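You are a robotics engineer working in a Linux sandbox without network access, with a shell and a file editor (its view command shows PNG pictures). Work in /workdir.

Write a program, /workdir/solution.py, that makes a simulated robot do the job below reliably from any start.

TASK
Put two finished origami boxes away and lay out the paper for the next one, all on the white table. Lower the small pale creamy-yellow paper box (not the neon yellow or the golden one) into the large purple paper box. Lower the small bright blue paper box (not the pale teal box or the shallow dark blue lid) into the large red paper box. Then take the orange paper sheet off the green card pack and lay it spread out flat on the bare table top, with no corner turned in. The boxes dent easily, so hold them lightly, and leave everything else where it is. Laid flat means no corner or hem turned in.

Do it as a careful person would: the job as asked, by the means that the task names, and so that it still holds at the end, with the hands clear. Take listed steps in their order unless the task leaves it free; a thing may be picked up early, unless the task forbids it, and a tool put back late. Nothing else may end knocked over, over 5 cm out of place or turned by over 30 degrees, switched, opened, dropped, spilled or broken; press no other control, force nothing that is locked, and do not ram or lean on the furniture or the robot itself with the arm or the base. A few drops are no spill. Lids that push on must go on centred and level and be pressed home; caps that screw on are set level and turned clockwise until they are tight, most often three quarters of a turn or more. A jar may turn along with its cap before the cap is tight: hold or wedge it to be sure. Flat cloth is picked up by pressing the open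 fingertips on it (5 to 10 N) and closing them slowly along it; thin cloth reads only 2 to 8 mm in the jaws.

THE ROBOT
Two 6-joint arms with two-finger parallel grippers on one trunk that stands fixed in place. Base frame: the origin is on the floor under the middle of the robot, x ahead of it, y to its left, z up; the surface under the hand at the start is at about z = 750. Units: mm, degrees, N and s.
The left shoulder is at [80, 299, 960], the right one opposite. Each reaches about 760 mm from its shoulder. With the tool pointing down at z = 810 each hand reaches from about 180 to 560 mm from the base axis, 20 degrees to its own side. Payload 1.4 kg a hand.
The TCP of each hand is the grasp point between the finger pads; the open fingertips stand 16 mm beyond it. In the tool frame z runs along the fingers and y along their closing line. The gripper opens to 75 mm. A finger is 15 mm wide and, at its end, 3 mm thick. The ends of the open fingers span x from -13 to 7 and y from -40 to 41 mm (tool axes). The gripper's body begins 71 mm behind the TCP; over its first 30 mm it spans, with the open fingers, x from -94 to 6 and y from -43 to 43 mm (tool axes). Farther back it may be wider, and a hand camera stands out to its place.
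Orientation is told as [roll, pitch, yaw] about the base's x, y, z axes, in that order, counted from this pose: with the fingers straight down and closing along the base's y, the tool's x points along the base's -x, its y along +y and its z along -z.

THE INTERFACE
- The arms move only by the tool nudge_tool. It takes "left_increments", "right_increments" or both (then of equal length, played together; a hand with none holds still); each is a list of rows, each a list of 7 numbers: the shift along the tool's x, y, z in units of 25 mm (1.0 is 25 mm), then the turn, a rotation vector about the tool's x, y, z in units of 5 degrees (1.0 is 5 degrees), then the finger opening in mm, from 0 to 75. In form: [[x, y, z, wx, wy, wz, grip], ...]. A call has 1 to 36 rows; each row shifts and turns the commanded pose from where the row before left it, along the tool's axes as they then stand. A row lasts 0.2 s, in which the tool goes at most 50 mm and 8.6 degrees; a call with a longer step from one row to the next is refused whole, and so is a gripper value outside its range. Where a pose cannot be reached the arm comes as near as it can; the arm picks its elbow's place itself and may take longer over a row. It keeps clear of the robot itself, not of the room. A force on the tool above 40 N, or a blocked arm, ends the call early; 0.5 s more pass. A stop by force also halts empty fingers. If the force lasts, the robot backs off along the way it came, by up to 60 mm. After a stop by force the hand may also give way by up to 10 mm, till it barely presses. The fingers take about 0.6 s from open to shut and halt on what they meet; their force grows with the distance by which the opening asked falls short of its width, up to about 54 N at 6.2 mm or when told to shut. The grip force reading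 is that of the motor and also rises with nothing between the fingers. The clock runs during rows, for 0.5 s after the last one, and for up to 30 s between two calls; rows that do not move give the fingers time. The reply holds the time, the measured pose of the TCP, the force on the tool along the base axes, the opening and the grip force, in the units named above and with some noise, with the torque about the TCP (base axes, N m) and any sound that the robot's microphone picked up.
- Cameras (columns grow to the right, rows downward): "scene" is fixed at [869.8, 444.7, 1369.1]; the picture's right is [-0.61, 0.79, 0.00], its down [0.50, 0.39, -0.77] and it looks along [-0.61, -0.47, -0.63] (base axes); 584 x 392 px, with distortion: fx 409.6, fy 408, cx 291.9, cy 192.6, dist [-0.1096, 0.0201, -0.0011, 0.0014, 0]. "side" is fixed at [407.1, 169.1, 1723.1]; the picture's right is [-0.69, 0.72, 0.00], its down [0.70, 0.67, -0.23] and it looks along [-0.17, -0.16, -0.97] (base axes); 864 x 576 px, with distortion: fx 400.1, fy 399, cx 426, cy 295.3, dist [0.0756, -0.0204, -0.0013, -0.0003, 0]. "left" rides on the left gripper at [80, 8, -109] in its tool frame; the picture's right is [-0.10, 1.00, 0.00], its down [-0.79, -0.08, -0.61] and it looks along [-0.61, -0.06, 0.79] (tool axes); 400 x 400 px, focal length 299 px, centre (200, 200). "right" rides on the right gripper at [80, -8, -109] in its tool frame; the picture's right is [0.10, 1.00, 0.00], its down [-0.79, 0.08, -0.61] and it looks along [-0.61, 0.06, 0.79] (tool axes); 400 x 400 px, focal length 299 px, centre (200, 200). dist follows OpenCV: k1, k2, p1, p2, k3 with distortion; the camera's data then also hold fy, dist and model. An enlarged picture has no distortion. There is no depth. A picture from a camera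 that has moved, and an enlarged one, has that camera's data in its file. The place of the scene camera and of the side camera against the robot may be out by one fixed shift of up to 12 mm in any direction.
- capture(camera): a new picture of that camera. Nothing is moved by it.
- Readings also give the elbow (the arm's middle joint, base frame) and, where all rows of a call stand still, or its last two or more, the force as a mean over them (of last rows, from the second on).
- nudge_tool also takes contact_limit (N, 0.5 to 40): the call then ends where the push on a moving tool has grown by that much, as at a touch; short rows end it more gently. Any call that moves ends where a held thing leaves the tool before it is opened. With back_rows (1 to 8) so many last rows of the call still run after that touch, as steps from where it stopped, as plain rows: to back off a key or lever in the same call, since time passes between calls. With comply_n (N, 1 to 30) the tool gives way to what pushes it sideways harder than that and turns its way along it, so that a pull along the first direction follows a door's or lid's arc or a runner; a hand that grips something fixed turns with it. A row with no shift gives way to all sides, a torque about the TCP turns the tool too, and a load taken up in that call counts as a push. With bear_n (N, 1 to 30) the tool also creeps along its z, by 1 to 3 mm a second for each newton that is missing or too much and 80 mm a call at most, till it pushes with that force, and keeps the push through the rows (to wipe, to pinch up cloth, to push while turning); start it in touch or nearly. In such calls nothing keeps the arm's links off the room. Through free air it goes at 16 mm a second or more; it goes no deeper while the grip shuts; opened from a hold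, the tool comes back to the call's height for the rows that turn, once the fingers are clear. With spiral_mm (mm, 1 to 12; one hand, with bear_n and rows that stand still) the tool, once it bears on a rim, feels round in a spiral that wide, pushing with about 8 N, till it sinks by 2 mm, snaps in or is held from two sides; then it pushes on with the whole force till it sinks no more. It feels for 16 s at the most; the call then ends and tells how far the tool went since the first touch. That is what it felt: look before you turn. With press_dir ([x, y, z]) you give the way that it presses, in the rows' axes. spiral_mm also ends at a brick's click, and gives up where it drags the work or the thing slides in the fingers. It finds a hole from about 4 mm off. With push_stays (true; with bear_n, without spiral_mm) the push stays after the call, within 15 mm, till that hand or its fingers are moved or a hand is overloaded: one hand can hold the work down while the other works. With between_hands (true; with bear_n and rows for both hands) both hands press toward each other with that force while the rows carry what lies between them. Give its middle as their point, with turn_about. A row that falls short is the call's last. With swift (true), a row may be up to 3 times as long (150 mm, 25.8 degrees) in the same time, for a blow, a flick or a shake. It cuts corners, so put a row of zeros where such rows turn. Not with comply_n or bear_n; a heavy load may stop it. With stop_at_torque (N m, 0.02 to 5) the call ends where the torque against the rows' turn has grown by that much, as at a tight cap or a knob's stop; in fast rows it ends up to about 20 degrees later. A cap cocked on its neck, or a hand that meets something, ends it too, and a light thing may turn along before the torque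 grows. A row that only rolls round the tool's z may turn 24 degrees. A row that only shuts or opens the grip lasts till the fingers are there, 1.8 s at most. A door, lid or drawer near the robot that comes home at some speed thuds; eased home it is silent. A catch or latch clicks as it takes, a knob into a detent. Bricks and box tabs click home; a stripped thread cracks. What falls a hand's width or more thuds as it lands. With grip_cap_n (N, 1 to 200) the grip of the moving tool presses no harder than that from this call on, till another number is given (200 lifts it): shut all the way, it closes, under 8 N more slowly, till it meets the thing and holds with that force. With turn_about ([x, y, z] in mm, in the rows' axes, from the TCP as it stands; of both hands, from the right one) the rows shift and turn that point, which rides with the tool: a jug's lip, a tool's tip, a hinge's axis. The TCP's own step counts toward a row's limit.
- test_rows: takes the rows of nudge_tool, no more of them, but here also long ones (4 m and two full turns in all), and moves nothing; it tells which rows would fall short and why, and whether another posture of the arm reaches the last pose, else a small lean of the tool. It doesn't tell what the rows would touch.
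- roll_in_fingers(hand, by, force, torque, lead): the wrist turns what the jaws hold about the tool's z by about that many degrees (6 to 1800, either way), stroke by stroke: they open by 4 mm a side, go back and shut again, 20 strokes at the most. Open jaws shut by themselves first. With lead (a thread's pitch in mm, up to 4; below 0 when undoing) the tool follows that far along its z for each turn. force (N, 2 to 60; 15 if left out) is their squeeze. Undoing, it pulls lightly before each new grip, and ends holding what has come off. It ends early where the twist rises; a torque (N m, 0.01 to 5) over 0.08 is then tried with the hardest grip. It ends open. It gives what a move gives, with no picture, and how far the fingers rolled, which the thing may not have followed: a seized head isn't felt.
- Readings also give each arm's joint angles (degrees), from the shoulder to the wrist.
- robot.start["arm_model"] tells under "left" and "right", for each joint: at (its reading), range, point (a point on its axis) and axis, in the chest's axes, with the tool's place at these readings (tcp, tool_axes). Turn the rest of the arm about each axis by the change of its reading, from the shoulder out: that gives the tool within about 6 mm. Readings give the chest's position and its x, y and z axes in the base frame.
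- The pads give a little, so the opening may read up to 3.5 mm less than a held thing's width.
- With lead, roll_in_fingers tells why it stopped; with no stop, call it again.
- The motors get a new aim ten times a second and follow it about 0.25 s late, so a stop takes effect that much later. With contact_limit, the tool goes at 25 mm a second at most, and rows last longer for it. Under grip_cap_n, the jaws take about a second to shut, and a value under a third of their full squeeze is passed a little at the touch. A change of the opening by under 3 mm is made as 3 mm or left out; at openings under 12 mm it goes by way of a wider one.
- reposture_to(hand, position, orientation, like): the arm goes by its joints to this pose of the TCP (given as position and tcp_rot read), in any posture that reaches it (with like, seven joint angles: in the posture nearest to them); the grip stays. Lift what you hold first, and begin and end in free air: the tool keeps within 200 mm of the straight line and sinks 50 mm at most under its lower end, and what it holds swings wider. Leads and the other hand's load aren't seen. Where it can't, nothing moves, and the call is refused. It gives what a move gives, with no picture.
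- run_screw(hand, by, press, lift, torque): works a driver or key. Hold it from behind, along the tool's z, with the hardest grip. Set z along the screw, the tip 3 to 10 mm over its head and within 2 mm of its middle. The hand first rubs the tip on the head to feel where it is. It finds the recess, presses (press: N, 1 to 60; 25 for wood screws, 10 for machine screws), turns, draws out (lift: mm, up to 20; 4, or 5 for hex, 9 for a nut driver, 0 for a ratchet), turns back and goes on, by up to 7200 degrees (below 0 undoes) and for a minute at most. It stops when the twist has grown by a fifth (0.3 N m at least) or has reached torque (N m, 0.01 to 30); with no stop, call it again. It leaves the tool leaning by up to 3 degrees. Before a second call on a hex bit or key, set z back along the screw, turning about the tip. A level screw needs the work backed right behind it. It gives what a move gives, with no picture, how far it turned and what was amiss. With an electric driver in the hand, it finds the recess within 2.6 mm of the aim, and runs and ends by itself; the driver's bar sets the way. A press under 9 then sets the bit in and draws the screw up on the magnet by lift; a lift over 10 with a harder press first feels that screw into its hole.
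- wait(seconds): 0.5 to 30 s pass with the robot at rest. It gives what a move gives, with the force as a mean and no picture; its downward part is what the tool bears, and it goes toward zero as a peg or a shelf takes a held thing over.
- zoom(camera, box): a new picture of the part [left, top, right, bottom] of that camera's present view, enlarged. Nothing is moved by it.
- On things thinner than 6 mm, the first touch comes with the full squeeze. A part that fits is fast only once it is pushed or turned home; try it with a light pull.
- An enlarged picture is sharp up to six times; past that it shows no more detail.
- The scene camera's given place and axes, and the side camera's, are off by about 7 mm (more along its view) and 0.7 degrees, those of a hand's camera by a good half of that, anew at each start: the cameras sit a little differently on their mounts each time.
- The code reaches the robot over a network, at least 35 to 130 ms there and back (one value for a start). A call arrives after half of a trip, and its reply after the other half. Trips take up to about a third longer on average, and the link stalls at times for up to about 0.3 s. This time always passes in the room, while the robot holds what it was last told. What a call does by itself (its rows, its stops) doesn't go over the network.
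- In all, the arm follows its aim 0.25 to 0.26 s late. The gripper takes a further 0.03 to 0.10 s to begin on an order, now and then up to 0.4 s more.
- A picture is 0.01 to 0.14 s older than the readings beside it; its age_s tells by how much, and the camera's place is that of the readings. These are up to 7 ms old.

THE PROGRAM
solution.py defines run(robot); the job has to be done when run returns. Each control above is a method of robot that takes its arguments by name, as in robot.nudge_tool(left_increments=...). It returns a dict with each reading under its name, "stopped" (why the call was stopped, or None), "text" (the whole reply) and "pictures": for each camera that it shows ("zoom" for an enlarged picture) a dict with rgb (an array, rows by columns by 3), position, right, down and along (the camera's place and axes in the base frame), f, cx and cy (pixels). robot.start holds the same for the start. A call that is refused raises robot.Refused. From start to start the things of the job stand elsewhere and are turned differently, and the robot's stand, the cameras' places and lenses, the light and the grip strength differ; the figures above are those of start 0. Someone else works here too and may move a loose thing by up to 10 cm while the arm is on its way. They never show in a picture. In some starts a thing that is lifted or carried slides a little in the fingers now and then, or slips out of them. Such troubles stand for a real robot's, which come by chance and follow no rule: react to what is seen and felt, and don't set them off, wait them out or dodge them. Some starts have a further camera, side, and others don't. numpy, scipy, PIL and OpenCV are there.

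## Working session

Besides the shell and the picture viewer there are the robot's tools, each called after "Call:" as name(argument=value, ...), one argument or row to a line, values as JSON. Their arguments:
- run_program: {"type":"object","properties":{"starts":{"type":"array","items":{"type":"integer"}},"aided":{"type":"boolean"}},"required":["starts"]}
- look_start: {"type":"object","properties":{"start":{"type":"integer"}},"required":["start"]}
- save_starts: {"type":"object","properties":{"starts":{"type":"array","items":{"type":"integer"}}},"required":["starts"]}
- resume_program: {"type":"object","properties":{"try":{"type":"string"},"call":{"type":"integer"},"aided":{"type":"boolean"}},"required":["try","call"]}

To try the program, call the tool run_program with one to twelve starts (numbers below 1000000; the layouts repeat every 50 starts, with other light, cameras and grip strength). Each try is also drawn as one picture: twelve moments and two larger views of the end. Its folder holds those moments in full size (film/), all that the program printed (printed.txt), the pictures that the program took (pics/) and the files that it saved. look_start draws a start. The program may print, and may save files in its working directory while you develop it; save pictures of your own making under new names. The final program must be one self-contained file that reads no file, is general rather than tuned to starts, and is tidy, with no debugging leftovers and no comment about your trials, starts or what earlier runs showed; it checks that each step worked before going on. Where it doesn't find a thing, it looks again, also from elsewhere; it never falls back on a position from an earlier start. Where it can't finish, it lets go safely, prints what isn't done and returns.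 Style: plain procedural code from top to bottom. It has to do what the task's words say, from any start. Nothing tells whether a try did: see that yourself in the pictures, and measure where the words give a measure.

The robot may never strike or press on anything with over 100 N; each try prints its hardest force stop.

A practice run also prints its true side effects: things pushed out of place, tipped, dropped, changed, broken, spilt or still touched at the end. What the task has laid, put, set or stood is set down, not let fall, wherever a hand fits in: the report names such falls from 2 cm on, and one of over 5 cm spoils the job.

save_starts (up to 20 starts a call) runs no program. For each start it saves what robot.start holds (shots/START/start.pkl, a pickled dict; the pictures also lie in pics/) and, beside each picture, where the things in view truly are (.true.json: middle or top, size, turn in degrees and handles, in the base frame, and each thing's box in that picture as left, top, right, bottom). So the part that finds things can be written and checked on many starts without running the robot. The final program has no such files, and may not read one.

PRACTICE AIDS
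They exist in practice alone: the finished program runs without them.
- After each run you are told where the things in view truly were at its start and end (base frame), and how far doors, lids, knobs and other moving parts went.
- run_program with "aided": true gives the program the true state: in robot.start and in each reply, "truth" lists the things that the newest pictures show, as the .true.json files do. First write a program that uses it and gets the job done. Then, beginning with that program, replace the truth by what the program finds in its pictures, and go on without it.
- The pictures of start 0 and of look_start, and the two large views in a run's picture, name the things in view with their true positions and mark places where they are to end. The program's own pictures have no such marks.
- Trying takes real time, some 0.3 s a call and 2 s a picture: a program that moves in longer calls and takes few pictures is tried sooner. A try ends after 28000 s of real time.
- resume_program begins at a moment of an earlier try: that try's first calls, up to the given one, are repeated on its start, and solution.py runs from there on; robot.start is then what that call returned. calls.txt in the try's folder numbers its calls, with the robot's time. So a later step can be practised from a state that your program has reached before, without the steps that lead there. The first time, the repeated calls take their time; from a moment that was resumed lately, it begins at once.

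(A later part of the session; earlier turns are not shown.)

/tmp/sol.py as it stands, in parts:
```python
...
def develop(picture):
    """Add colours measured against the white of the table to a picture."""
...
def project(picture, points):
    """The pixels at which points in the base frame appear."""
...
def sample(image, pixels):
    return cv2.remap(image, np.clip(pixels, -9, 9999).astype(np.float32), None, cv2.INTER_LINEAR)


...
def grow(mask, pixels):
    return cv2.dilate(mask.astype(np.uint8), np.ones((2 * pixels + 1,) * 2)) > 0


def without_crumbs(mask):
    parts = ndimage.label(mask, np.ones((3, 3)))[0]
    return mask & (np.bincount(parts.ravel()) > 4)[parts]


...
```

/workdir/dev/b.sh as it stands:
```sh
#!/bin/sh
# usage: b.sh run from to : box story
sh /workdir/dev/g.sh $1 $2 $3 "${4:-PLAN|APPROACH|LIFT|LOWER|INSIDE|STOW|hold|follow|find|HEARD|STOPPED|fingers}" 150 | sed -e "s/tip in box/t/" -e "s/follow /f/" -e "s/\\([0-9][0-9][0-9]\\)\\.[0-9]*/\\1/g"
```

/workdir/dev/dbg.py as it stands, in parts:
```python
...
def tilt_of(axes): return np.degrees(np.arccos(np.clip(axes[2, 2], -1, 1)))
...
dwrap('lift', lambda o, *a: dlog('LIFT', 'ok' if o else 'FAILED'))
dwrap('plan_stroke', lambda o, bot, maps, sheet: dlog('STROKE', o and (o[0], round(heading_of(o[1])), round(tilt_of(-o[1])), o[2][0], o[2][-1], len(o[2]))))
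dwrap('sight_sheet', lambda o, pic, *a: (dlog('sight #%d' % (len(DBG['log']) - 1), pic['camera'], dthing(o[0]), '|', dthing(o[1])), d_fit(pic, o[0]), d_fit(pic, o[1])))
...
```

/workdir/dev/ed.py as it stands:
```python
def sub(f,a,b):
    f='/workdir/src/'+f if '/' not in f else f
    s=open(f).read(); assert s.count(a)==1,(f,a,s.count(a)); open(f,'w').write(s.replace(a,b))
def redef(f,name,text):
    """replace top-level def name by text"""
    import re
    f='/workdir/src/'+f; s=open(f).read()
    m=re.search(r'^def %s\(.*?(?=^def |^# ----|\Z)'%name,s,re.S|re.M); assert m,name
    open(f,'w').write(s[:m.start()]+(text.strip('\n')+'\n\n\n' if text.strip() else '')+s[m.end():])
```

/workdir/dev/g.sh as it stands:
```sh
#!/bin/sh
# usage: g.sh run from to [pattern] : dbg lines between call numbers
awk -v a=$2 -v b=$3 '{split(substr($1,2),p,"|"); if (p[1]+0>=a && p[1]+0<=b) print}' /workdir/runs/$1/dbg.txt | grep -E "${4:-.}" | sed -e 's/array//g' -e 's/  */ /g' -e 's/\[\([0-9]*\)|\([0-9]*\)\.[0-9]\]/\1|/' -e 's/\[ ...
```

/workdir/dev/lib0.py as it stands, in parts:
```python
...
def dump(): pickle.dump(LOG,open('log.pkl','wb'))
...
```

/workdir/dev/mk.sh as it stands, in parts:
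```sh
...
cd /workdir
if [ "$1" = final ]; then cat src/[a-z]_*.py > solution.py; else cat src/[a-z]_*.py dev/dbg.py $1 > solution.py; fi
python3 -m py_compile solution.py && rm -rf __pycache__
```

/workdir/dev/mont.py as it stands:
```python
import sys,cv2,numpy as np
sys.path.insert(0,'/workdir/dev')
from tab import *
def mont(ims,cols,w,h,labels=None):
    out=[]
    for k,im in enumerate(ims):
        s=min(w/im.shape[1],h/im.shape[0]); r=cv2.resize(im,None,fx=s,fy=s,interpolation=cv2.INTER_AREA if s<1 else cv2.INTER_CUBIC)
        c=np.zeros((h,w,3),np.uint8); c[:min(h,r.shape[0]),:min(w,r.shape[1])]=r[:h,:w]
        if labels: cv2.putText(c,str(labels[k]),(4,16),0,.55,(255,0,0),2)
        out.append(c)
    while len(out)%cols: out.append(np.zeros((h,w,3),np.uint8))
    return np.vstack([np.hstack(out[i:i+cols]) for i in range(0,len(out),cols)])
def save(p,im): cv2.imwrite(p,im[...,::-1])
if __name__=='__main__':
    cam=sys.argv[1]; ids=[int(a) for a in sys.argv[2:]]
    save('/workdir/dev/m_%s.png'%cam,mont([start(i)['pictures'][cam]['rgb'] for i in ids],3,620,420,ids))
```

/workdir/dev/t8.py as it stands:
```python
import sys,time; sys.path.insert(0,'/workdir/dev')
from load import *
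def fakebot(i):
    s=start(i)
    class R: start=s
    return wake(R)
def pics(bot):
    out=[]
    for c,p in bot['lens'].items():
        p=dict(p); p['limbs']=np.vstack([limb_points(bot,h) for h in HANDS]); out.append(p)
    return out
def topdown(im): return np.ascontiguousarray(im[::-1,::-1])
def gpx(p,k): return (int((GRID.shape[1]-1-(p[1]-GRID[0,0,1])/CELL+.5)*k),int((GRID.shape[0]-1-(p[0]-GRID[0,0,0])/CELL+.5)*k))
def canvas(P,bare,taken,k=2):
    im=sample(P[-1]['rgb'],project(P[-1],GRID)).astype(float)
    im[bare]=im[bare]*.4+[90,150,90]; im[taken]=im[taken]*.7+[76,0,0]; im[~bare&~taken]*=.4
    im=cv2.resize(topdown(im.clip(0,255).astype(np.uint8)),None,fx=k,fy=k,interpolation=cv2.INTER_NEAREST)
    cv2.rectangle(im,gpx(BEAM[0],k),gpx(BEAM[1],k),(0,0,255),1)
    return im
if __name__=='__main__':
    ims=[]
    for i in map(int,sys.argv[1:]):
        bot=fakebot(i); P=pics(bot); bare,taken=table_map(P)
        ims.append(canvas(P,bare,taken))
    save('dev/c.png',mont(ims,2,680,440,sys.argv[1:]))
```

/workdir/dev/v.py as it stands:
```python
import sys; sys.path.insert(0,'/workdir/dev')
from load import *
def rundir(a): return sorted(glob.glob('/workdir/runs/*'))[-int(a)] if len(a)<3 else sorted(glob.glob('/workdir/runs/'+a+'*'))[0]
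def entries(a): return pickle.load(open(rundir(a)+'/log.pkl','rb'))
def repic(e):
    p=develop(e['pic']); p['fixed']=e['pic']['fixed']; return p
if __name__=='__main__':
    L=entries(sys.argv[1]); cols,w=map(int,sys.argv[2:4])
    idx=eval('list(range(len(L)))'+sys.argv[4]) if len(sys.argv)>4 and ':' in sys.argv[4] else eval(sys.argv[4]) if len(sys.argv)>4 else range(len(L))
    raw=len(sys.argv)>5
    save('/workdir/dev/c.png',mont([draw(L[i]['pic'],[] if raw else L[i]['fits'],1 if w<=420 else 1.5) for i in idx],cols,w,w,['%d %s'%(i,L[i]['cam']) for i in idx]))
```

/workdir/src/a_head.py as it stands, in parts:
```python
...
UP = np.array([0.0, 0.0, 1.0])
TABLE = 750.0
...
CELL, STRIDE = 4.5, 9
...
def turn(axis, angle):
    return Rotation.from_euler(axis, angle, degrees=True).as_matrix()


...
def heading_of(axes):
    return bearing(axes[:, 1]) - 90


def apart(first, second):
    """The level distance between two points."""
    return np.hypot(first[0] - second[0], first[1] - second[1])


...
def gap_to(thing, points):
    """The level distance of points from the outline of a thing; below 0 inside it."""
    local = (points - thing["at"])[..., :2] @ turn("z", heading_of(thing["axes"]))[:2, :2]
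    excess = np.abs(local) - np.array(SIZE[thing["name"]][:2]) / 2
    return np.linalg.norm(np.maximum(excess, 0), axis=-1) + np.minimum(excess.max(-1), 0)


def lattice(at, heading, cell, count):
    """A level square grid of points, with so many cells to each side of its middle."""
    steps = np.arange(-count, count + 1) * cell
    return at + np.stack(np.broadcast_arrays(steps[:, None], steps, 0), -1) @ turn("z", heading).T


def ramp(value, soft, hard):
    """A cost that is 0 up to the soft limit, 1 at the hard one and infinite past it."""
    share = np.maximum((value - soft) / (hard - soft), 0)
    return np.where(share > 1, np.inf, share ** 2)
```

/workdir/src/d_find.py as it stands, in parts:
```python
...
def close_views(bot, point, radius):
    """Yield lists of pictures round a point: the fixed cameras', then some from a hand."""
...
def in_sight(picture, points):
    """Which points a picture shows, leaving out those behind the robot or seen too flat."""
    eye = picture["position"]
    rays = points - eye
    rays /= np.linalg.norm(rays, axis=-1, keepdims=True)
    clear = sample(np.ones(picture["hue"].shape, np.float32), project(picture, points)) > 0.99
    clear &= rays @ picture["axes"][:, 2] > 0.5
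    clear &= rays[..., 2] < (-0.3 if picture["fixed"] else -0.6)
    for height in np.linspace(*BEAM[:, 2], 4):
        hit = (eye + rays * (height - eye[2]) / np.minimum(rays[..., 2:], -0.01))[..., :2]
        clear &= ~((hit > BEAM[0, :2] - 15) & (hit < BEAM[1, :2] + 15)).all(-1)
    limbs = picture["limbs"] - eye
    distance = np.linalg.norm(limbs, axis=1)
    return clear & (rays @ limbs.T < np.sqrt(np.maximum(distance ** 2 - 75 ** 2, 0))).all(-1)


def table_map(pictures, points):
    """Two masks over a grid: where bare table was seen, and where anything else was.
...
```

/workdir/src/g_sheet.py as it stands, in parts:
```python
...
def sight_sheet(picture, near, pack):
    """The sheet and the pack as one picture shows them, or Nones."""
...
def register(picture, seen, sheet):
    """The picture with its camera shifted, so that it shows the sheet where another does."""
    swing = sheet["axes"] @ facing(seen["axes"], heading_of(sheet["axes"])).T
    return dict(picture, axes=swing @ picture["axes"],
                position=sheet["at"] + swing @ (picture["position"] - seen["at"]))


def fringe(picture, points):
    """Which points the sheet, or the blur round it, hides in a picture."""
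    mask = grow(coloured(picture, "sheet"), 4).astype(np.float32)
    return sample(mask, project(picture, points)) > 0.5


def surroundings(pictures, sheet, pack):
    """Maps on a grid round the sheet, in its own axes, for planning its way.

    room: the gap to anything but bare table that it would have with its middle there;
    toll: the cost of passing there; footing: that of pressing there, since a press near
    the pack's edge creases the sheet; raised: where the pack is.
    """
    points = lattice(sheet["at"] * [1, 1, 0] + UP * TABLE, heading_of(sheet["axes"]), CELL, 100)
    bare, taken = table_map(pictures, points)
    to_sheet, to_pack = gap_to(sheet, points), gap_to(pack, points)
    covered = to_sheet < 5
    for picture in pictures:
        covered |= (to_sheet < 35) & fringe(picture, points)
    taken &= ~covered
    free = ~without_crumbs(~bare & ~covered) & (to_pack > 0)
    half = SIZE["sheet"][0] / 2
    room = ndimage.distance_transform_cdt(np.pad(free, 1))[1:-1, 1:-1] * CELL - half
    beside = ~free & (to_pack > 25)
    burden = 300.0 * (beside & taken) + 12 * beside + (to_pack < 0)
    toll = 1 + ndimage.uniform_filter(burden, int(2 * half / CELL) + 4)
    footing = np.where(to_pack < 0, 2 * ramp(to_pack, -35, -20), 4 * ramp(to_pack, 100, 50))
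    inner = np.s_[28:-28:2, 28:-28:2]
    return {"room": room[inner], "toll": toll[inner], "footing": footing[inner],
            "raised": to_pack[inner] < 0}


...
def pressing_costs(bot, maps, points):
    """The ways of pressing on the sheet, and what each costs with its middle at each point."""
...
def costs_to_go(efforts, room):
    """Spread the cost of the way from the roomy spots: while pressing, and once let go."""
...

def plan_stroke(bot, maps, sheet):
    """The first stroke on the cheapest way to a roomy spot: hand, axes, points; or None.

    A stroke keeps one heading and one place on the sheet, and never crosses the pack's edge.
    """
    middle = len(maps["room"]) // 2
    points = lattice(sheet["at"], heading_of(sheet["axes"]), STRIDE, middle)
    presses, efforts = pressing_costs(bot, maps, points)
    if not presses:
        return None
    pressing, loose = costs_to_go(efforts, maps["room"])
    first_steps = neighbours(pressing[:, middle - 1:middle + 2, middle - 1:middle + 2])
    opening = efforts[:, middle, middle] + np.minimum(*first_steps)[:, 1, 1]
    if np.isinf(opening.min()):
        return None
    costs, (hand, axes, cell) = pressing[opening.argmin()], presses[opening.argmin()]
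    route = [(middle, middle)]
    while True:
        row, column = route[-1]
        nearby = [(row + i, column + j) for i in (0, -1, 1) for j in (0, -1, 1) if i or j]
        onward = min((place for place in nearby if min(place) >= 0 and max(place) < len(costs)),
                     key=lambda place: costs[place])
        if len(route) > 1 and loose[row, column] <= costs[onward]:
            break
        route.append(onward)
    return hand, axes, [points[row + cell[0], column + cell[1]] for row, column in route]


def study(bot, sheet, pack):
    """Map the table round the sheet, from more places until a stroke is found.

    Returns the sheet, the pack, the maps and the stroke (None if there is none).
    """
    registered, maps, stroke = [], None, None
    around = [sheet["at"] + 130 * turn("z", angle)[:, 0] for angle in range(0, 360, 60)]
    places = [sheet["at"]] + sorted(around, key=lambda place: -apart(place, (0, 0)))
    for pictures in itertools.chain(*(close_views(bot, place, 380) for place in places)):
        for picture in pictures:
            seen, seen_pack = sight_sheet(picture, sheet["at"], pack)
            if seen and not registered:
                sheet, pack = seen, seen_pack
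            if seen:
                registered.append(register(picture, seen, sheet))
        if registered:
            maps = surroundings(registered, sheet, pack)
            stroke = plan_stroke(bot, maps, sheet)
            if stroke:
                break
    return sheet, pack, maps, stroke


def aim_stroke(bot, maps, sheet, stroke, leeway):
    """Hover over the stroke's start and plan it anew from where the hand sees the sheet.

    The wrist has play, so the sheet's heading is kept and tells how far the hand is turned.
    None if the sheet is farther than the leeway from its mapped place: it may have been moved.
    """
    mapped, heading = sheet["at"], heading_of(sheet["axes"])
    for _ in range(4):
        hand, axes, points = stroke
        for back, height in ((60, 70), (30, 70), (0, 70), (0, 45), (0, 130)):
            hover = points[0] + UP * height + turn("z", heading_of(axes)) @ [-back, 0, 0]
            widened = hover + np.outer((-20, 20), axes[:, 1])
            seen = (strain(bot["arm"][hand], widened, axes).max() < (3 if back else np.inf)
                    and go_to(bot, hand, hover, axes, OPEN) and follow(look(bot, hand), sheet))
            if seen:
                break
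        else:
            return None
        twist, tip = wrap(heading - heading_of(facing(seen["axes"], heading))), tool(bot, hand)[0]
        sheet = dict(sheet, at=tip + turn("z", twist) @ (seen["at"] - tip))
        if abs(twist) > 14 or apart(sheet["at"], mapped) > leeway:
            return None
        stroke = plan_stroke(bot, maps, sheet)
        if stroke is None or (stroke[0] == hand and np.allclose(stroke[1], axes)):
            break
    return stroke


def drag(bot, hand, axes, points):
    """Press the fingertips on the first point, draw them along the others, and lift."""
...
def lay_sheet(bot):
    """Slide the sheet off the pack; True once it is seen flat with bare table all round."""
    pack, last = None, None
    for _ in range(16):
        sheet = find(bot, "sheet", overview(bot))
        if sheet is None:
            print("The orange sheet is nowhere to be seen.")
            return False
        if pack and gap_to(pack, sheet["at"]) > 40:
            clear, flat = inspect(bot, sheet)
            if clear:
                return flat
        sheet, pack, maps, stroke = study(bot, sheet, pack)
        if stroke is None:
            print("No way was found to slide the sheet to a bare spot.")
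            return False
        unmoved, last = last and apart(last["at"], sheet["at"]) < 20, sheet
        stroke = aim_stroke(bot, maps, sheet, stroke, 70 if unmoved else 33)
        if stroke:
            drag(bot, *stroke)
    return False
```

```bash
cd /workdir && grep -n "=== STOW" runs/038_start2009/dbg.txt; sh dev/b.sh 038_start2009 48 112 "PLAN|LIFT|LOWER|follow|hold|INSIDE|move|fingers|STOW" | cut -c1-150 | grep -v "1040\]" | head -60
```

```text
51:[55|77.0] === STOW pale yellow True
92:[103|139.8] === STOW blue True
48| move r [486 90. 821] err [1.7 0.5 3.1] [0. 0. 0.] 
49| fingers 26 26.3 0.0
50| move r [487 90.9 860] err [-2. -1. -3.2] [-0.2 0.3 -0.1] 
55| f#14 purple [500 67.4 771] yaw -40 up [-0.1 0.1] m 0.98 s 0.62 
55| INSIDE 0.52 0.044
55| f#14 purple [497 66.8 763] yaw -39 up [-1.1 -0.1] m 0.96 s 0.41 
55| INSIDE 0.50 0.007
55| STOWED True True 
55| === STOW py True
57| PLAN blue right h 71 side 1 lean 12 cost 0.09 ('red', ([400, 9. , 747]))
59| move r [525 -167 867] err [-0.3 -0.3 0.6] [-0.1 -0.2 -0.4] 
60| f#17 blue [573 -153 749] yaw -17 up [-2.1 0.1] m 0.96 s 0.99 
62| move r [545 -149 809] err [-0.4 0.3 -0.8] [-0.2 0.3 -0.1] 
63| f#18 blue [571 -154 749] yaw -17 up [-1.8 -1.3] m 0.96 s 0.98 
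67| move r [545 -147 784] err [0.4 -0.3 0.5] [-0.4 -0.1 0.] 
68| f#19 blue [570 -154 748] yaw -17 up [-2.2 -3.] m 0.96 s 0.95 
72| move r [545 -146 759] err [2.2 1. 1.3] [0.2 -0.1 0.1] 
73| f#20 blue [569 -154 749] yaw -17 up [-2.3 -3.5] m 0.95 s 0.89 
74| move r [544 -146 759] err [-0.8 0.3 -1.8] [-0.4 0.4 0.2] 
75| fingers 1.5 1.4 2.2
77| move r [530 -150 823] err [-0.8 -0.2 0.3] [-0.1 0.1 -0.] 
78| hold #21 t [1. 27.3 7.] pitch 7 F 2.4 blue [555 -159 817] yaw -17 up [-2.3 -4.2] m 0.96 s 0.88 
78| LIFT ok
79| move r [376 -1.2 823] err [4.4 1.5 3.] [0.8 -0.1 0.6] 
80| hold #22 t [2.2 27.6 6.6] pitch 7 F 1.8 blue [408 4.1 820] yaw 12 up [-0.7 0.5] m 0.95 s 0.87 
80| f#22 red [399 16.1 753] yaw 15 up [-1.2 -1.2] m 0.97 s 0.48 
83| move r [373 11.1 813] err [0.3 0.6 1.7] [0.2 -0.3 -0.2] 
84| hold #23 t [2.2 27.4 6.2] pitch 7 F 1.5 blue [401 17. 809] yaw 16 up [-1.4 -1.5] m 0.95 s 0.87 
84| f#23 red [399 16.1 753] yaw 15 up [-1.4 -2.4] m 0.98 s 0.57 
85| move r [374 11.3 805] err [-0. 0.7 -0.1] [0.1 0.2 -0.2] 
86| hold #24 t [2.7 26.7 7.1] pitch 7 F 1.8 blue [400 16.7 799] yaw 15 up [-1.7 -2.3] m 0.95 s 0.87 
86| f#24 red [400 15.1 753] yaw 15 up [-1.6 -2.9] m 0.98 s 0.52 
86| LOWER True held
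90| move r [375 10.9 783] err [1.4 1. -0.1] [0.1 0. 0.2] 
91| hold #25 t [4.1 27. 5.3] pitch 6 F 1.9 blue [404 15.4 778] yaw 15 up [-1. -4.1] m 0.98 s 0.85 
93| move r [374 12.2 761] err [-0. 0.1 -0.3] [0.1 -0.1 -0.2] 
94| fingers 6.5 6.5 0.1
96| move r [374 12.1 810] err [0.5 0. 2.1] [0.1 -0.1 0.2] 
97| fingers 26 25.6 0.0
98| move r [375 12.1 860] err [-0.3 -0.2 -2.3] [-0. -0. -0.1] 
103| f#29 red [395 8.3 767] yaw 13 up [0.2 -0.1] m 0.98 s 0.61 
103| INSIDE 0.52 0.034
103| f#29 red [396 8.3 756] yaw 13 up [0.8 0.5] m 0.97 s 0.44 
103| INSIDE 0.53 0.004
103| STOWED True True 
103| === STOW blue True
109| move r [189 -295 832] err [-0.2 0.3 0.1] [-0. 0.2 -0.2] 
110| f#34 sheet [194 -238 761] yaw -40 up [-1.6 -0.4] m 0.94 s 0.63 
111| move r [187 -290 806] err [0.2 -0.1 0.2] [0.1 -0.2 -0.1] 
112| move r [187 -290 778] err [-0.7 0.8 1.4] [-0. 0.3 0.1] 
```

```bash
cd /workdir && sh dev/g.sh 038_start2009 103 170 "STROKE|MAP|drag|INSPECT|sight|find" 170 | sed -e 's/array//g' | head -50; cat dev/m.py | head -30
```

```text
105| find sheet [180.6 -241.6 769.] yaw -41 up [0.1 0.5] m 0.92 s 0.92 
107| sight #33 scene sheet [172.8 -245.8 762.5] yaw -41 up [0.4 1.6] m 0.94 s 0.95 | pack [175.4 -241.1 750.] yaw 45 up [-0. -0.] m 0.72 s 0.22 
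107| sight #33 side sheet [198.5 -233. 762.5] yaw -41 up [-0.3 -0.4] m 0.94 s 0.80 | pack [198. -234.4 750.] yaw 45 up [-0. -0.] m 0.68 s 0.14 
107| MAP room -75.0 best 33.0
107| STROKE ('right', 0, 25, ([189.2, -295.6, 762.5]), ([245.1, -189.3, 762.5]), 14)
110| STROKE ('right', 0, 25, ([187. , -290.4, 761.7]), ([289.7, -212.5, 761.7]), 15)
115| drag [217.3 -269. 762.6] at [207.9 -272. 762.2] [-0.2, 28.4, 0.0] [-3.5, -1.5, 4.1]
116| drag [253.5 -240.8 762.2] at [254.6 -242.5 762.] [-0.3, 28.4, -0.1] [-3.2, -1.2, 5.0]
117| drag [289.7 -212.5 762.] at [291.2 -212.8 762.4] [-0.4, 28.1, -0.2] [-3.5, -1.8, 3.8]
123| find sheet [303.3 -158. 762.5] yaw -41 up [0.6 0.4] m 0.95 s 0.98 
125| === INSPECT (False, np.True_) 
127| sight #40 scene sheet [276.2 -168.4 754.6] yaw -43 up [7.8 5.] m 0.94 s 0.99 | pack [170.4 -244.1 750.] yaw -45 up [0. -0.] m 0.82 s 0.45 
127| sight #40 side sheet [303. -159.3 755.3] yaw -41 up [3.1 3.9] m 0.97 s 0.99 | pack [199.1 -232.9 750.] yaw 45 up [-0. -0.] m 0.80 s 0.42 
127| MAP room -52.5 best 33.0
127| STROKE ('right', 90, 0, ([314.4, -166.9, 754.6]), ([491.9, -147.3, 754.6]), 17)
135| find sheet [303.3 -158.1 762.2] yaw -41 up [0.6 0.4] m 0.95 s 0.98 
137| === INSPECT (False, np.True_) 
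139| sight #47 scene sheet [276.1 -168.5 754.6] yaw -43 up [7.8 5.] m 0.94 s 0.99 | pack [170.7 -244. 750.] yaw -45 up [0. -0.] m 0.82 s 0.45 
139| sight #47 side sheet [303. -159.3 755.3] yaw -41 up [3.2 3.9] m 0.97 s 0.99 | pack [199.1 -232.9 750.] yaw 45 up [-0. -0.] m 0.81 s 0.42 
139| MAP room -52.5 best 33.0
139| STROKE ('right', 90, 0, ([339.7, -166. , 754.6]), ([517.3, -146.3, 754.6]), 17)
142| STROKE ('right', -45, 0, ([306.4, -95.2, 759.8]), ([484. , -75.5, 759.8]), 17)
148| STROKE ('right', -45, 0, ([308.4, -104.5, 757.5]), ([486. , -84.8, 757.5]), 17)
158| drag [321.2 -104. 752.4] at [311.9 -104.9 752.] [-0.9, 1.1, -44.7] [-4.6, -0.8, 4.9]
159| drag [371.5 -89.3 752.] at [373.8 -87.1 751.9] [-0.3, 1.1, -44.8] [-4.5, -0.4, 3.8]
160| drag [428.5 -80.7 751.9] at [429.6 -79.3 752.1] [-0.1, 1.0, -44.7] [-5.0, -2.5, 5.0]
161| drag [486. -84.8 752.1] at [487.4 -83.5 751.9] [0.4, 0.9, -44.7] [-6.6, -1.1, 3.9]
167| find sheet [477.1 -141.1 743.5] yaw -39 up [0. -0.3] m 0.95 s 0.98 
169| === INSPECT (np.True_, np.True_) 
# usage: m.py run '[entry ids of first picture]' [n pictures] : draw the sheet maps
import sys; sys.path.insert(0,'/workdir/dev')
from v import *
L=entries(sys.argv[1]); ims=[]; labs=[]; pack=None
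for i in eval(sys.argv[2]):
    P=[repic(L[j]) for j in range(i,i+int(sys.argv[3]) if len(sys.argv)>3 else i+2)]
    near=true_thing(L[i]['truth'],'sheet')['at'] if L[i]['truth'] else [f for f in L[i]['fits'] if f['name']=='sheet'][0]['at']
    R=[]
    for p in P:
        s,k=sight_sheet(p,near,pack)
        if s and not R: sheet,pack=s,k
        if s: R.append(register(p,s,sheet))
    maps=surroundings(R,sheet,pack)
    pts=lattice(sheet['at']*[1,1,0]+UP*750,heading_of(sheet['axes']),CELL,100); 
    fine=lattice(sheet['at']*[1,1,0]+UP*750,heading_of(sheet['axes']),CELL/4,160)
    for r in R:
        ims.append(sample(r['rgb'],project(r,fine))); labs.append('%d'%i)
    b,t=table_map(R,pts); im=np.zeros((*b.shape,3),np.uint8); im[b]=(200,255,200); im[t]=(255,0,0)
    im[gap_to(sheet,pts)<5]=(255,160,0); im[gap_to(pack,pts)<0]//=2
    ims.append(cv2.resize(im[60:141,60:141],None,fx=4,fy=4,interpolation=cv2.INTER_NEAREST)); labs.append('room %.1f'%maps['room'][36,36])
save('dev/c.png',mont(ims,6,260,260,labs))
```

View /workdir/runs/038_start2009/film.png

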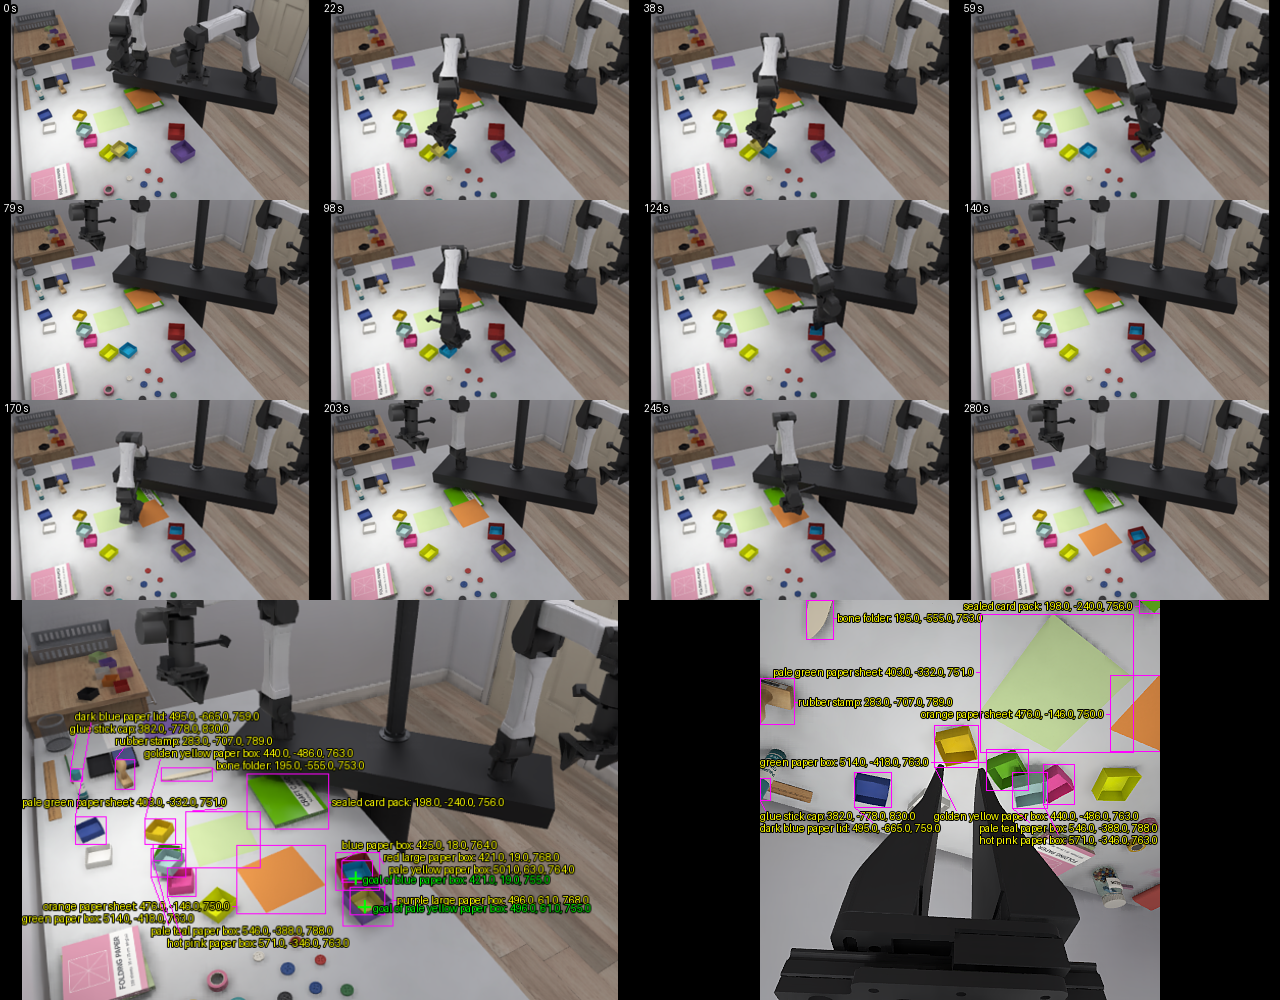

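```bash
cd /workdir && cat dev/v.py | head -40; cat dev/m2.py | head -30
```

```text
import sys; sys.path.insert(0,'/workdir/dev')
from load import *
def rundir(a): return sorted(glob.glob('/workdir/runs/*'))[-int(a)] if len(a)<3 else sorted(glob.glob('/workdir/runs/'+a+'*'))[0]
def entries(a): return pickle.load(open(rundir(a)+'/log.pkl','rb'))
def repic(e):
    p=develop(e['pic']); p['fixed']=e['pic']['fixed']; return p
if __name__=='__main__':
    L=entries(sys.argv[1]); cols,w=map(int,sys.argv[2:4])
    idx=eval('list(range(len(L)))'+sys.argv[4]) if len(sys.argv)>4 and ':' in sys.argv[4] else eval(sys.argv[4]) if len(sys.argv)>4 else range(len(L))
    raw=len(sys.argv)>5
    save('/workdir/dev/c.png',mont([draw(L[i]['pic'],[] if raw else L[i]['fits'],1 if w<=420 else 1.5) for i in idx],cols,w,w,['%d %s'%(i,L[i]['cam']) for i in idx]))
# usage: m2.py run '[entry ids]' : whole planning map from these pictures
import sys; sys.path.insert(0,'/workdir/dev')
from v import *
from t8 import fakebot,topdown
L=entries(sys.argv[1]); ids=eval(sys.argv[2]); pack=None; R=[]
for i in ids:
    p=repic(L[i]); near=true_thing(L[i]['truth'],'sheet')['at'] if L[i]['truth'] else [f for f in L[i]['fits'] if f['name']=='sheet'][0]['at']
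    s,k=sight_sheet(p,near,pack)
    if s and not R: sheet,pack=s,k
    if s: R.append(register(p,s,sheet))
maps=surroundings(R,sheet,pack)
pts=lattice(sheet['at']*[1,1,0]+UP*750,heading_of(sheet['axes']),CELL,100)
fine=lattice(sheet['at']*[1,1,0]+UP*750,heading_of(sheet['axes']),CELL/2,200)
ims=[sample(r['rgb'],project(r,fine)) for r in R[:2]]
b,t=table_map(R,pts); im=np.zeros((*b.shape,3),np.uint8); im[b]=(200,255,200); im[t]=(255,0,0)
im[gap_to(sheet,pts)<5]=(255,160,0); im[gap_to(pack,pts)<0]//=2
rm=np.zeros(b.shape); rm[28:-28:2,28:-28:2]=maps['room']; im[rm>=13]=(0,0,255)
ims.append(cv2.resize(im,None,fx=2,fy=2,interpolation=cv2.INTER_NEAREST))
save('dev/c.png',mont(ims,3,402,402,['']*3))
print('best room',maps['room'].max()); st=plan_stroke(fakebot(int(rundir(sys.argv[1]).split('start')[1])%50),maps,sheet); print(st and (st[0],heading_of(st[1]),st[2][0],st[2][-1]))
```

```bash
cd /workdir && cat dev/load.py | head -20; grep -n "def fakebot" -A8 dev/t8.py; cat > dev/t17.py <<'E'
# usage: t17.py prefixes... : cache the first sheet map of each run
import sys; sys.path.insert(0,'/workdir/dev')
from v import *
from t8 import fakebot
import os
from multiprocessing import Pool
def one(d):
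    try: L=pickle.load(open(d+'/log.pkl','rb'))
    except Exception: return None
    ids=[i for i,e in enumerate(L) if 'map' in e]
    if not ids: return None
    i=ids[0]
    if any(f['name']=='pack' for f in L[i-1]['fits']): i-=1
    lay=int(d.split('start')[1])%50; bot=fakebot(lay); R=[]; pack=None
    near=L[ids[0]]['map'][1]['at']
    for j in range(i,min(len(L),i+25)):
        p=repic(L[j]); s,k=sight_sheet(p,near,pack)
        if s and not R: sheet,pack=s,k
        if s: R.append(register(p,s,sheet))
        if 'map' in L[j] and R:
            if plan_stroke(bot,surroundings(R,sheet,pack),sheet): break
    keep=('position','axes','focus','centre','dist','fixed','limbs','f','rgb','right','down','along','cx','cy','fy')
    return os.path.basename(d),lay,[{k:r[k] for k in keep if k in r} for r in R],sheet,pack
if __name__=='__main__':
    D=sorted(sum((glob.glob('/workdir/runs/%s*'%a) for a in sys.argv[1:]),[]))
    with Pool(4) as P: out=[o for o in P.map(one,D) if o]
    pickle.dump(out,open('/workdir/dev/maps.pkl','wb')); print(len(out),sorted(o[1] for o in out))
E
nproc; time python3 dev/t17.py 029 031 037 038
```

```text
import glob,sys,types,json,pickle,numpy as np,cv2
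sys.path.insert(0,'/workdir/dev')
from mont import mont,save,truth,start
src=''.join(open(f).read() for f in sorted(glob.glob('/workdir/src/[a-z]_*.py')))
open('/tmp/sol.py','w').write(src)
exec(compile(src,'/tmp/sol.py','exec'),globals())
NAMES={'pale yellow':'pale yellow paper box','blue':'blue paper box','purple':'purple large paper box','red':'red large paper box','sheet':'orange paper sheet','pack':'sealed card pack'}
np.set_printoptions(precision=2,suppress=True,linewidth=200)
def true_thing(T,n):
    t=T[NAMES[n]]
    if n=='sheet':
        c=np.array(t['own_corners']); return dict(name=n,at=c.mean(0),axes=turn('z',bearing(c[1]-c[0])))
    return dict(name=n,at=np.array([*t['centre'][:2],t['foot_top_z'][0]]),axes=turn('z',t['yaw']))
def draw(pic,ts,k=1):
    im=cv2.resize(pic['rgb'],None,fx=k,fy=k,interpolation=cv2.INTER_CUBIC)
    for t in ts:
        if t is None: continue
        uv=np.clip((project(pic,corners(t['name'],t['at'],t['axes']))+.5)*k-.5,-5000,5000)
        for a in range(8):
            for b in range(a):
3:def fakebot(i):
4-    s=start(i)
5-    class R: start=s
6-    return wake(R)
7-def pics(bot):
8-    out=[]
9-    for c,p in bot['lens'].items():
10-        p=dict(p); p['limbs']=np.vstack([limb_points(bot,h) for h in HANDS]); out.append(p)
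11-    return out
2
38 [0, 1, 2, 3, 4, 5, 6, 7, 7, 8, 9, 10, 11, 11, 13, 20, 20, 21, 22, 23, 24, 25, 26, 27, 28, 29, 30, 31, 32, 33, 34, 35, 36, 36, 37, 38, 39, 45]
real	1m38.783s
user	3m1.982s
sys	0m5.410s
```

```bash
cd /workdir && cat > dev/t18.py <<'E'
# compare routes under toll variants
import sys; sys.path.insert(0,'/workdir/dev')
from v import *
from t8 import fakebot
from multiprocessing import Pool
def full_route(bot,maps,sheet):
    middle=len(maps['room'])//2
    points=lattice(sheet['at'],heading_of(sheet['axes']),STRIDE,middle)
    presses,efforts=pressing_costs(bot,maps,points)
    pressing,loose=costs_to_go(efforts,maps['room'])
    resting=90*ramp(maps['room'],45,13)
    route=[(middle,middle)]; marks=[]; total=pressing[:,middle,middle].min()
    for _ in range(6):
        r,c=route[-1]; costs=pressing[pressing[:,r,c].argmin()]; n0=len(route); marks.append(n0-1)
        while True:
            r,c=route[-1]
            o=min(((r+i,c+j) for i in (0,-1,1) for j in (0,-1,1) if (i or j) and min(r+i,c+j)>=0 and max(r+i,c+j)<len(costs)),key=lambda p:costs[p])
            if len(route)>n0 and loose[r,c]<=costs[o]: break
            route.append(o)
        if resting[r,c]<=loose[r,c]+1e-3: break
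    return route,marks,total
def obstacles(R,sheet,pack):
    points=lattice(sheet['at']*[1,1,0]+UP*TABLE,heading_of(sheet['axes']),CELL,100)
    bare,taken=table_map(R,points); b0,t0=bare.copy(),taken.copy()
    to_sheet,to_pack=gap_to(sheet,points),gap_to(pack,points)
    covered=to_sheet<5
    for p in R: covered|=(to_sheet<35)&fringe(p,points)
    taken&=~covered
    free=~without_crumbs(~bare&~covered)&(to_pack>0)
    ob=~free&(to_pack>25)&taken
    clear=ndimage.distance_transform_cdt(~ob)*CELL-75
    return points,b0,t0,to_pack,ob,clear[28:-28:2,28:-28:2]
def one(o):
    name,lay,R,sheet,pack=o
    R=[dict(develop(r),**{k:r[k] for k in ('fixed','axes','position','limbs')}) for r in R]
    bot=fakebot(lay); maps=surroundings(R,sheet,pack)
    points,b,t,to_pack,ob,clear=obstacles(R,sheet,pack)
    im=sample(R[-1 if len(R)==2 else 0]['rgb'],project(R[-1 if len(R)==2 else 0],lattice(sheet['at']*[1,1,0]+UP*TABLE,heading_of(sheet['axes']),CELL/2,160)))
    edge=cv2.resize(ob[20:181,20:181].astype(np.uint8),(321,321),interpolation=cv2.INTER_NEAREST)>0
    im[edge&grow(~edge,1)]=(255,0,0); txt=name[4:]
    for k,col in zip(KS,((0,0,255),(0,150,0),(200,0,200))):
        m=dict(maps,toll=maps['toll']+k*(np.maximum(14-clear,0)/10)**2)
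        route,marks,total=full_route(bot,m,sheet)
        cl=min(clear[p] for p in route)
        txt+=' | %4.0f n%d len%2d cl%4.0f rm%3.0f'%(total,len(marks),len(route),cl,maps['room'][route[-1]])
        px=np.array([(160+(c-36)*4,160+(r-36)*4) for r,c in route],np.int32)
        cv2.polylines(im,[px],False,col,1); cv2.rectangle(im,tuple(int(v) for v in px[-1]-33),tuple(int(v) for v in px[-1]+33),col,1)
    return txt,im
KS=eval(sys.argv[1])
if __name__=='__main__':
    O=pickle.load(open('/workdir/dev/maps.pkl','rb'))
    with Pool(2) as P: out=P.map(one,O)
    for t,_ in out: print(t)
    pickle.dump(out,open('/tmp/routes.pkl','wb'))
E
time python3 dev/t18.py "(0,3)"
```

```text
start211 |  207 n3 len20 cl -30 rm 28 |  469 n3 len20 cl -21 rm 28
start213 |  128 n2 len23 cl  -3 rm 28 |  135 n2 len24 cl   6 rm 28
start220 |   81 n2 len27 cl  46 rm 46 |   81 n2 len27 cl  46 rm 46
start221 |  116 n2 len25 cl   6 rm 28 |  116 n2 len25 cl  10 rm 28
start222 |   81 n2 len26 cl  42 rm 42 |   81 n2 len26 cl  42 rm 42
start224 |   86 n2 len26 cl  10 rm 38 |   86 n2 len26 cl  10 rm 38
start225 |  163 n2 len22 cl  -8 rm 28 |  191 n2 len22 cl  -3 rm 28
start236 |  inf n1 len 2 cl  28 rm-75 |  inf n1 len 2 cl  28 rm-75
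start1026 |   83 n2 len28 cl  46 rm 42 |   83 n2 len28 cl  46 rm 42
start1027 |  124 n2 len25 cl   6 rm 24 |  124 n2 len25 cl  10 rm 24
start1028 |   91 n2 len25 cl  38 rm 33 |   91 n2 len25 cl  38 rm 33
start1029 |   83 n2 len27 cl  10 rm 42 |   83 n2 len27 cl  28 rm 42
start1030 |   81 n2 len26 cl  38 rm 42 |   81 n2 len26 cl  38 rm 42
start1031 |   84 n2 len28 cl  42 rm 42 |   84 n2 len28 cl  42 rm 42
start1032 |   81 n2 len27 cl  46 rm 46 |   81 n2 len27 cl  46 rm 46
start1033 |   83 n2 len28 cl  46 rm 46 |   83 n2 len28 cl  46 rm 46
start1034 |   80 n2 len26 cl  38 rm 42 |   80 n2 len26 cl  38 rm 42
start286 |  162 n2 len22 cl -48 rm 24 |  479 n2 len21 cl -21 rm 24
start320 |   83 n2 len28 cl  42 rm 42 |   83 n2 len28 cl  42 rm 42
start323 |  116 n2 len24 cl  20 rm 24 |  116 n2 len24 cl  20 rm 24
start335 |  164 n2 len22 cl -21 rm 24 |  260 n2 len21 cl  -8 rm 24
start337 |  120 n2 len22 cl   6 rm 24 |  120 n2 len24 cl  15 rm 24
start338 |   86 n2 len26 cl  46 rm 38 |   86 n2 len26 cl  46 rm 38
start339 |  108 n2 len29 cl -70 rm 42 |  661 n3 len21 cl -34 rm 28
start345 |   90 n2 len26 cl  15 rm 42 |   90 n2 len26 cl  15 rm 42
start357 |  139 n2 len22 cl   2 rm 28 |  146 n2 len23 cl   6 rm 28
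start2000 |   82 n2 len27 cl  33 rm 46 |   82 n2 len27 cl  33 rm 46
start2001 |  152 n2 len24 cl   6 rm 20 |  153 n2 len24 cl  10 rm 20
start2002 |   84 n2 len28 cl  46 rm 42 |   84 n2 len28 cl  46 rm 42
start2003 |  165 n2 len22 cl -48 rm 24 |  470 n2 len20 cl -21 rm 24
start2004 |   82 n2 len27 cl  42 rm 46 |   82 n2 len27 cl  42 rm 46
start2005 |  104 n2 len33 cl   2 rm 42 |  105 n2 len34 cl  10 rm 42
start2006 |   81 n2 len26 cl  33 rm 42 |   81 n2 len26 cl  33 rm 42
start2007 |  147 n2 len22 cl  -3 rm 24 |  155 n2 len22 cl   2 rm 24
start2008 |   83 n2 len28 cl  42 rm 42 |   83 n2 len28 cl  42 rm 42
start2009 |  194 n2 len35 cl -12 rm 33 |  271 n3 len32 cl  -8 rm 33
start2010 |   81 n2 len27 cl  38 rm 46 |   81 n2 len27 cl  38 rm 46
start2011 |  206 n3 len20 cl  -8 rm 24 |  270 n3 len20 cl  -8 rm 24
real	1m37.188s
user	3m3.756s
sys	0m3.291s
```

```bash
cd /workdir && python3 - <<'E'
import sys; sys.path.insert(0,'dev')
from v import *
out=pickle.load(open('/tmp/routes.pkl','rb'))
sel=[o for o in out if o[0].split()[0] in ('start211','start225','start286','start335','start339','start2003','start2009','start2011')]
save('dev/c.png',mont([o[1] for o in sel],4,340,340,[o[0].split()[0] for o in sel]))
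E
```

```text
(no output)
```

View /workdir/dev/c.png

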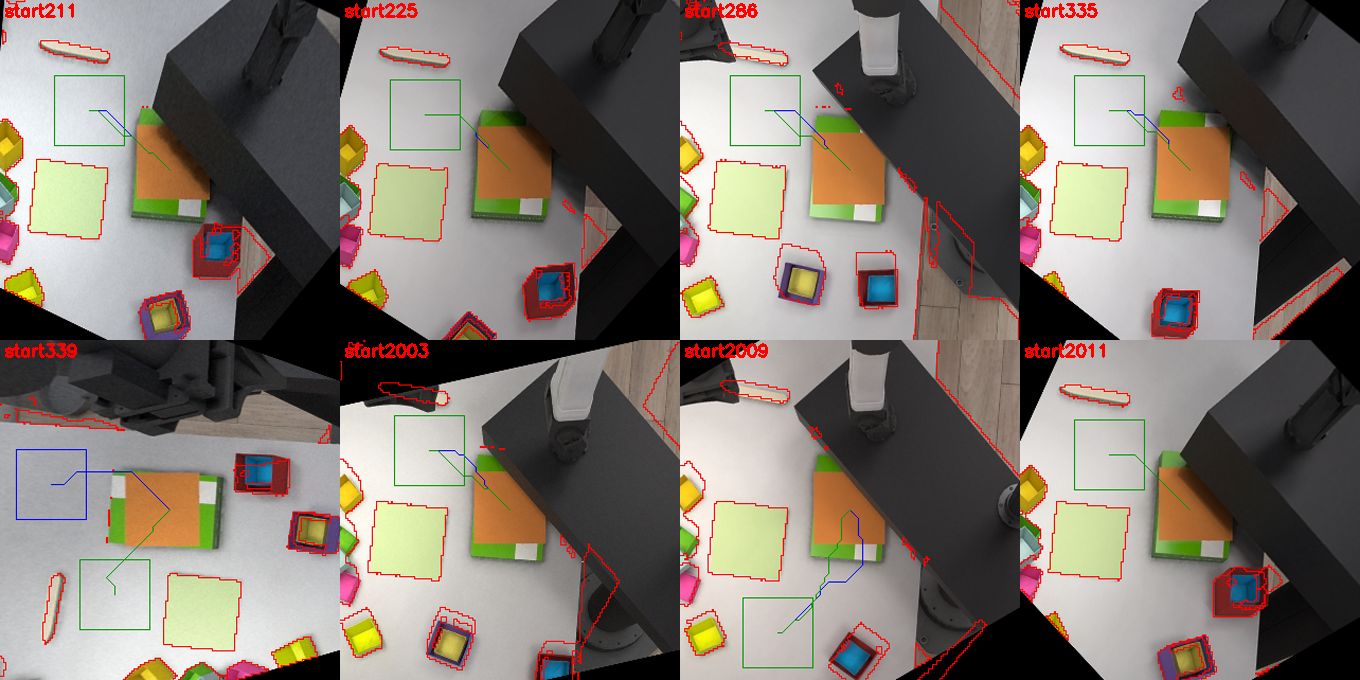

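```bash
cd /workdir && python3 - <<'E'
import sys; sys.path.insert(0,'dev')
from ed import *
sub('g_sheet.py','''    toll = 1 + ndimage.uniform_filter(burden, int(2 * half / CELL) + 4)
''','''    bulky = ndimage.binary_opening(ndimage.binary_fill_holes(beside & taken), np.ones((5, 5)))
    graze = half + 14 - cv2.distanceTransform(np.uint8(~bulky), cv2.DIST_C, 3) * CELL
    toll = (1 + ndimage.uniform_filter(burden, int(2 * half / CELL) + 4)
            + 0.04 * np.clip(graze, 0, None) ** 2)
''')
sub('g_sheet.py','''def plan_stroke(bot, maps, sheet):
    """The first stroke on the cheapest way to a roomy spot: hand, axes, points; or None.

    A stroke keeps one heading and one place on the sheet, and never crosses the pack's edge.
    """''','''def plan_stroke(bot, maps, sheet):
    """The first stroke on the cheapest way to a roomy spot, with that way's cost; or None.

    A stroke keeps one heading and one place on the sheet, and never crosses the pack's edge.
    """''')
sub('g_sheet.py','''    return hand, axes, [points[row + cell[0], column + cell[1]] for row, column in route]
''','''    return {"hand": hand, "axes": axes, "cost": opening.min(),
            "points": [points[row + cell[0], column + cell[1]] for row, column in route]}
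''')
redef('g_sheet.py','study','''def study(bot, sheet, pack):
    """Map the table round the sheet, from the more places the dearer its way seems.

    Returns the sheet, the pack, the maps and the stroke (None if there is none).
    """
    registered, maps, stroke = [], None, None
    around = [sheet["at"] + 130 * turn("z", angle)[:, 0] for angle in range(0, 360, 60)]
    places = [sheet["at"]] + sorted(around, key=lambda place: -apart(place, (0, 0)))
    views = itertools.chain(*(close_views(bot, place, 380) for place in places))
    for count, pictures in enumerate(views):
        for picture in pictures:
            seen, seen_pack = sight_sheet(picture, sheet["at"], pack)
            if seen and not registered:
                sheet, pack = seen, seen_pack
            if seen:
                registered.append(register(picture, seen, sheet))
        if registered:
            maps = surroundings(registered, sheet, pack)
            stroke = plan_stroke(bot, maps, sheet)
            if stroke and stroke["cost"] < 140 + 25 * count:
                break
    return sheet, pack, maps, stroke
''')
sub('g_sheet.py','''        hand, axes, points = stroke
        for back, height in ((60, 70), (30, 70), (0, 70), (0, 45), (0, 130)):
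            hover = points[0] + UP''','''        hand, axes, start = stroke["hand"], stroke["axes"], stroke["points"][0]
        for back, height in ((60, 70), (30, 70), (0, 70), (0, 45), (0, 130)):
            hover = start + UP''')
sub('g_sheet.py','''(stroke[0] == hand and np.allclose(stroke[1], axes))''','''(stroke["hand"] == hand and np.allclose(stroke["axes"], axes))''')
sub('g_sheet.py','''drag(bot, *stroke)''','''drag(bot, stroke["hand"], stroke["axes"], stroke["points"])''')
sub('dev/dbg.py','''(o[0], round(heading_of(o[1])), round(tilt_of(-o[1])), o[2][0], o[2][-1], len(o[2]))''','''(o['hand'], round(heading_of(o['axes'])), round(tilt_of(-o['axes'])), o['points'][0], o['points'][-1], len(o['points']), int(o['cost']))''')
s=open('dev/t18.py').read()
s=s.replace("    clear=ndimage","    ob=ndimage.binary_opening(ndimage.binary_fill_holes(ob),np.ones((5,5)))\n    clear=ndimage")
open('dev/t18.py','w').write(s)
E
time python3 dev/t18.py "(0,)" | awk '{printf "%s; ", $0} NR%2==0{print ""}'; python3 - <<'E'
import sys; sys.path.insert(0,'/workdir/dev')
from v import *
out=pickle.load(open('/tmp/routes.pkl','rb'))
sel=[o for o in out if o[0].split()[0] in ('start211','start225','start286','start335','start339','start2001','start2009','start2011')]
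save('dev/c.png',mont([o[1] for o in sel],4,300,300,[o[0].split()[0] for o in sel]))
E
```

```text
start211 |  269 n3 len22 cl  -3 rm 28; start213 |  134 n2 len24 cl   6 rm 28; 
start220 |   81 n2 len27 cl  46 rm 46; start221 |  116 n2 len25 cl  10 rm 28; 
start222 |   81 n2 len26 cl  51 rm 42; start224 |   86 n2 len26 cl  15 rm 38; 
start225 |  190 n2 len22 cl  -3 rm 28; start236 |  inf n1 len 2 cl  51 rm-75; 
start1026 |   83 n2 len28 cl  46 rm 42; start1027 |  124 n2 len25 cl  10 rm 24; 
start1028 |   91 n2 len25 cl  42 rm 33; start1029 |   83 n2 len27 cl  28 rm 42; 
start1030 |   81 n2 len26 cl  51 rm 42; start1031 |   84 n2 len28 cl  46 rm 42; 
start1032 |   81 n2 len27 cl  51 rm 46; start1033 |   83 n2 len28 cl  51 rm 46; 
start1034 |   80 n2 len26 cl  38 rm 42; start286 |  171 n2 len24 cl  10 rm 24; 
start320 |   83 n2 len28 cl  42 rm 42; start323 |  116 n2 len24 cl  20 rm 24; 
start335 |  175 n2 len23 cl   6 rm 24; start337 |  120 n2 len24 cl  15 rm 24; 
start338 |   86 n2 len26 cl  46 rm 38; start339 |  108 n2 len29 cl  28 rm 42; 
start345 |   90 n2 len26 cl  38 rm 42; start357 |  145 n2 len23 cl   6 rm 28; 
start2000 |   82 n2 len27 cl  38 rm 46; start2001 |  152 n2 len24 cl  15 rm 20; 
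start2002 |   84 n2 len28 cl  46 rm 42; start2003 |  170 n2 len23 cl  10 rm 24; 
start2004 |   82 n2 len27 cl  46 rm 46; start2005 |  106 n2 len26 cl  33 rm 28; 
start2006 |   81 n2 len26 cl  33 rm 42; start2007 |  156 n2 len23 cl   6 rm 24; 
start2008 |   83 n2 len28 cl  42 rm 42; start2009 |  274 n2 len25 cl   2 rm 24; 
start2010 |   81 n2 len27 cl  38 rm 46; start2011 |  259 n3 len21 cl  -3 rm 24; 
real	1m15.521s
user	2m18.101s
sys	0m2.279s
```

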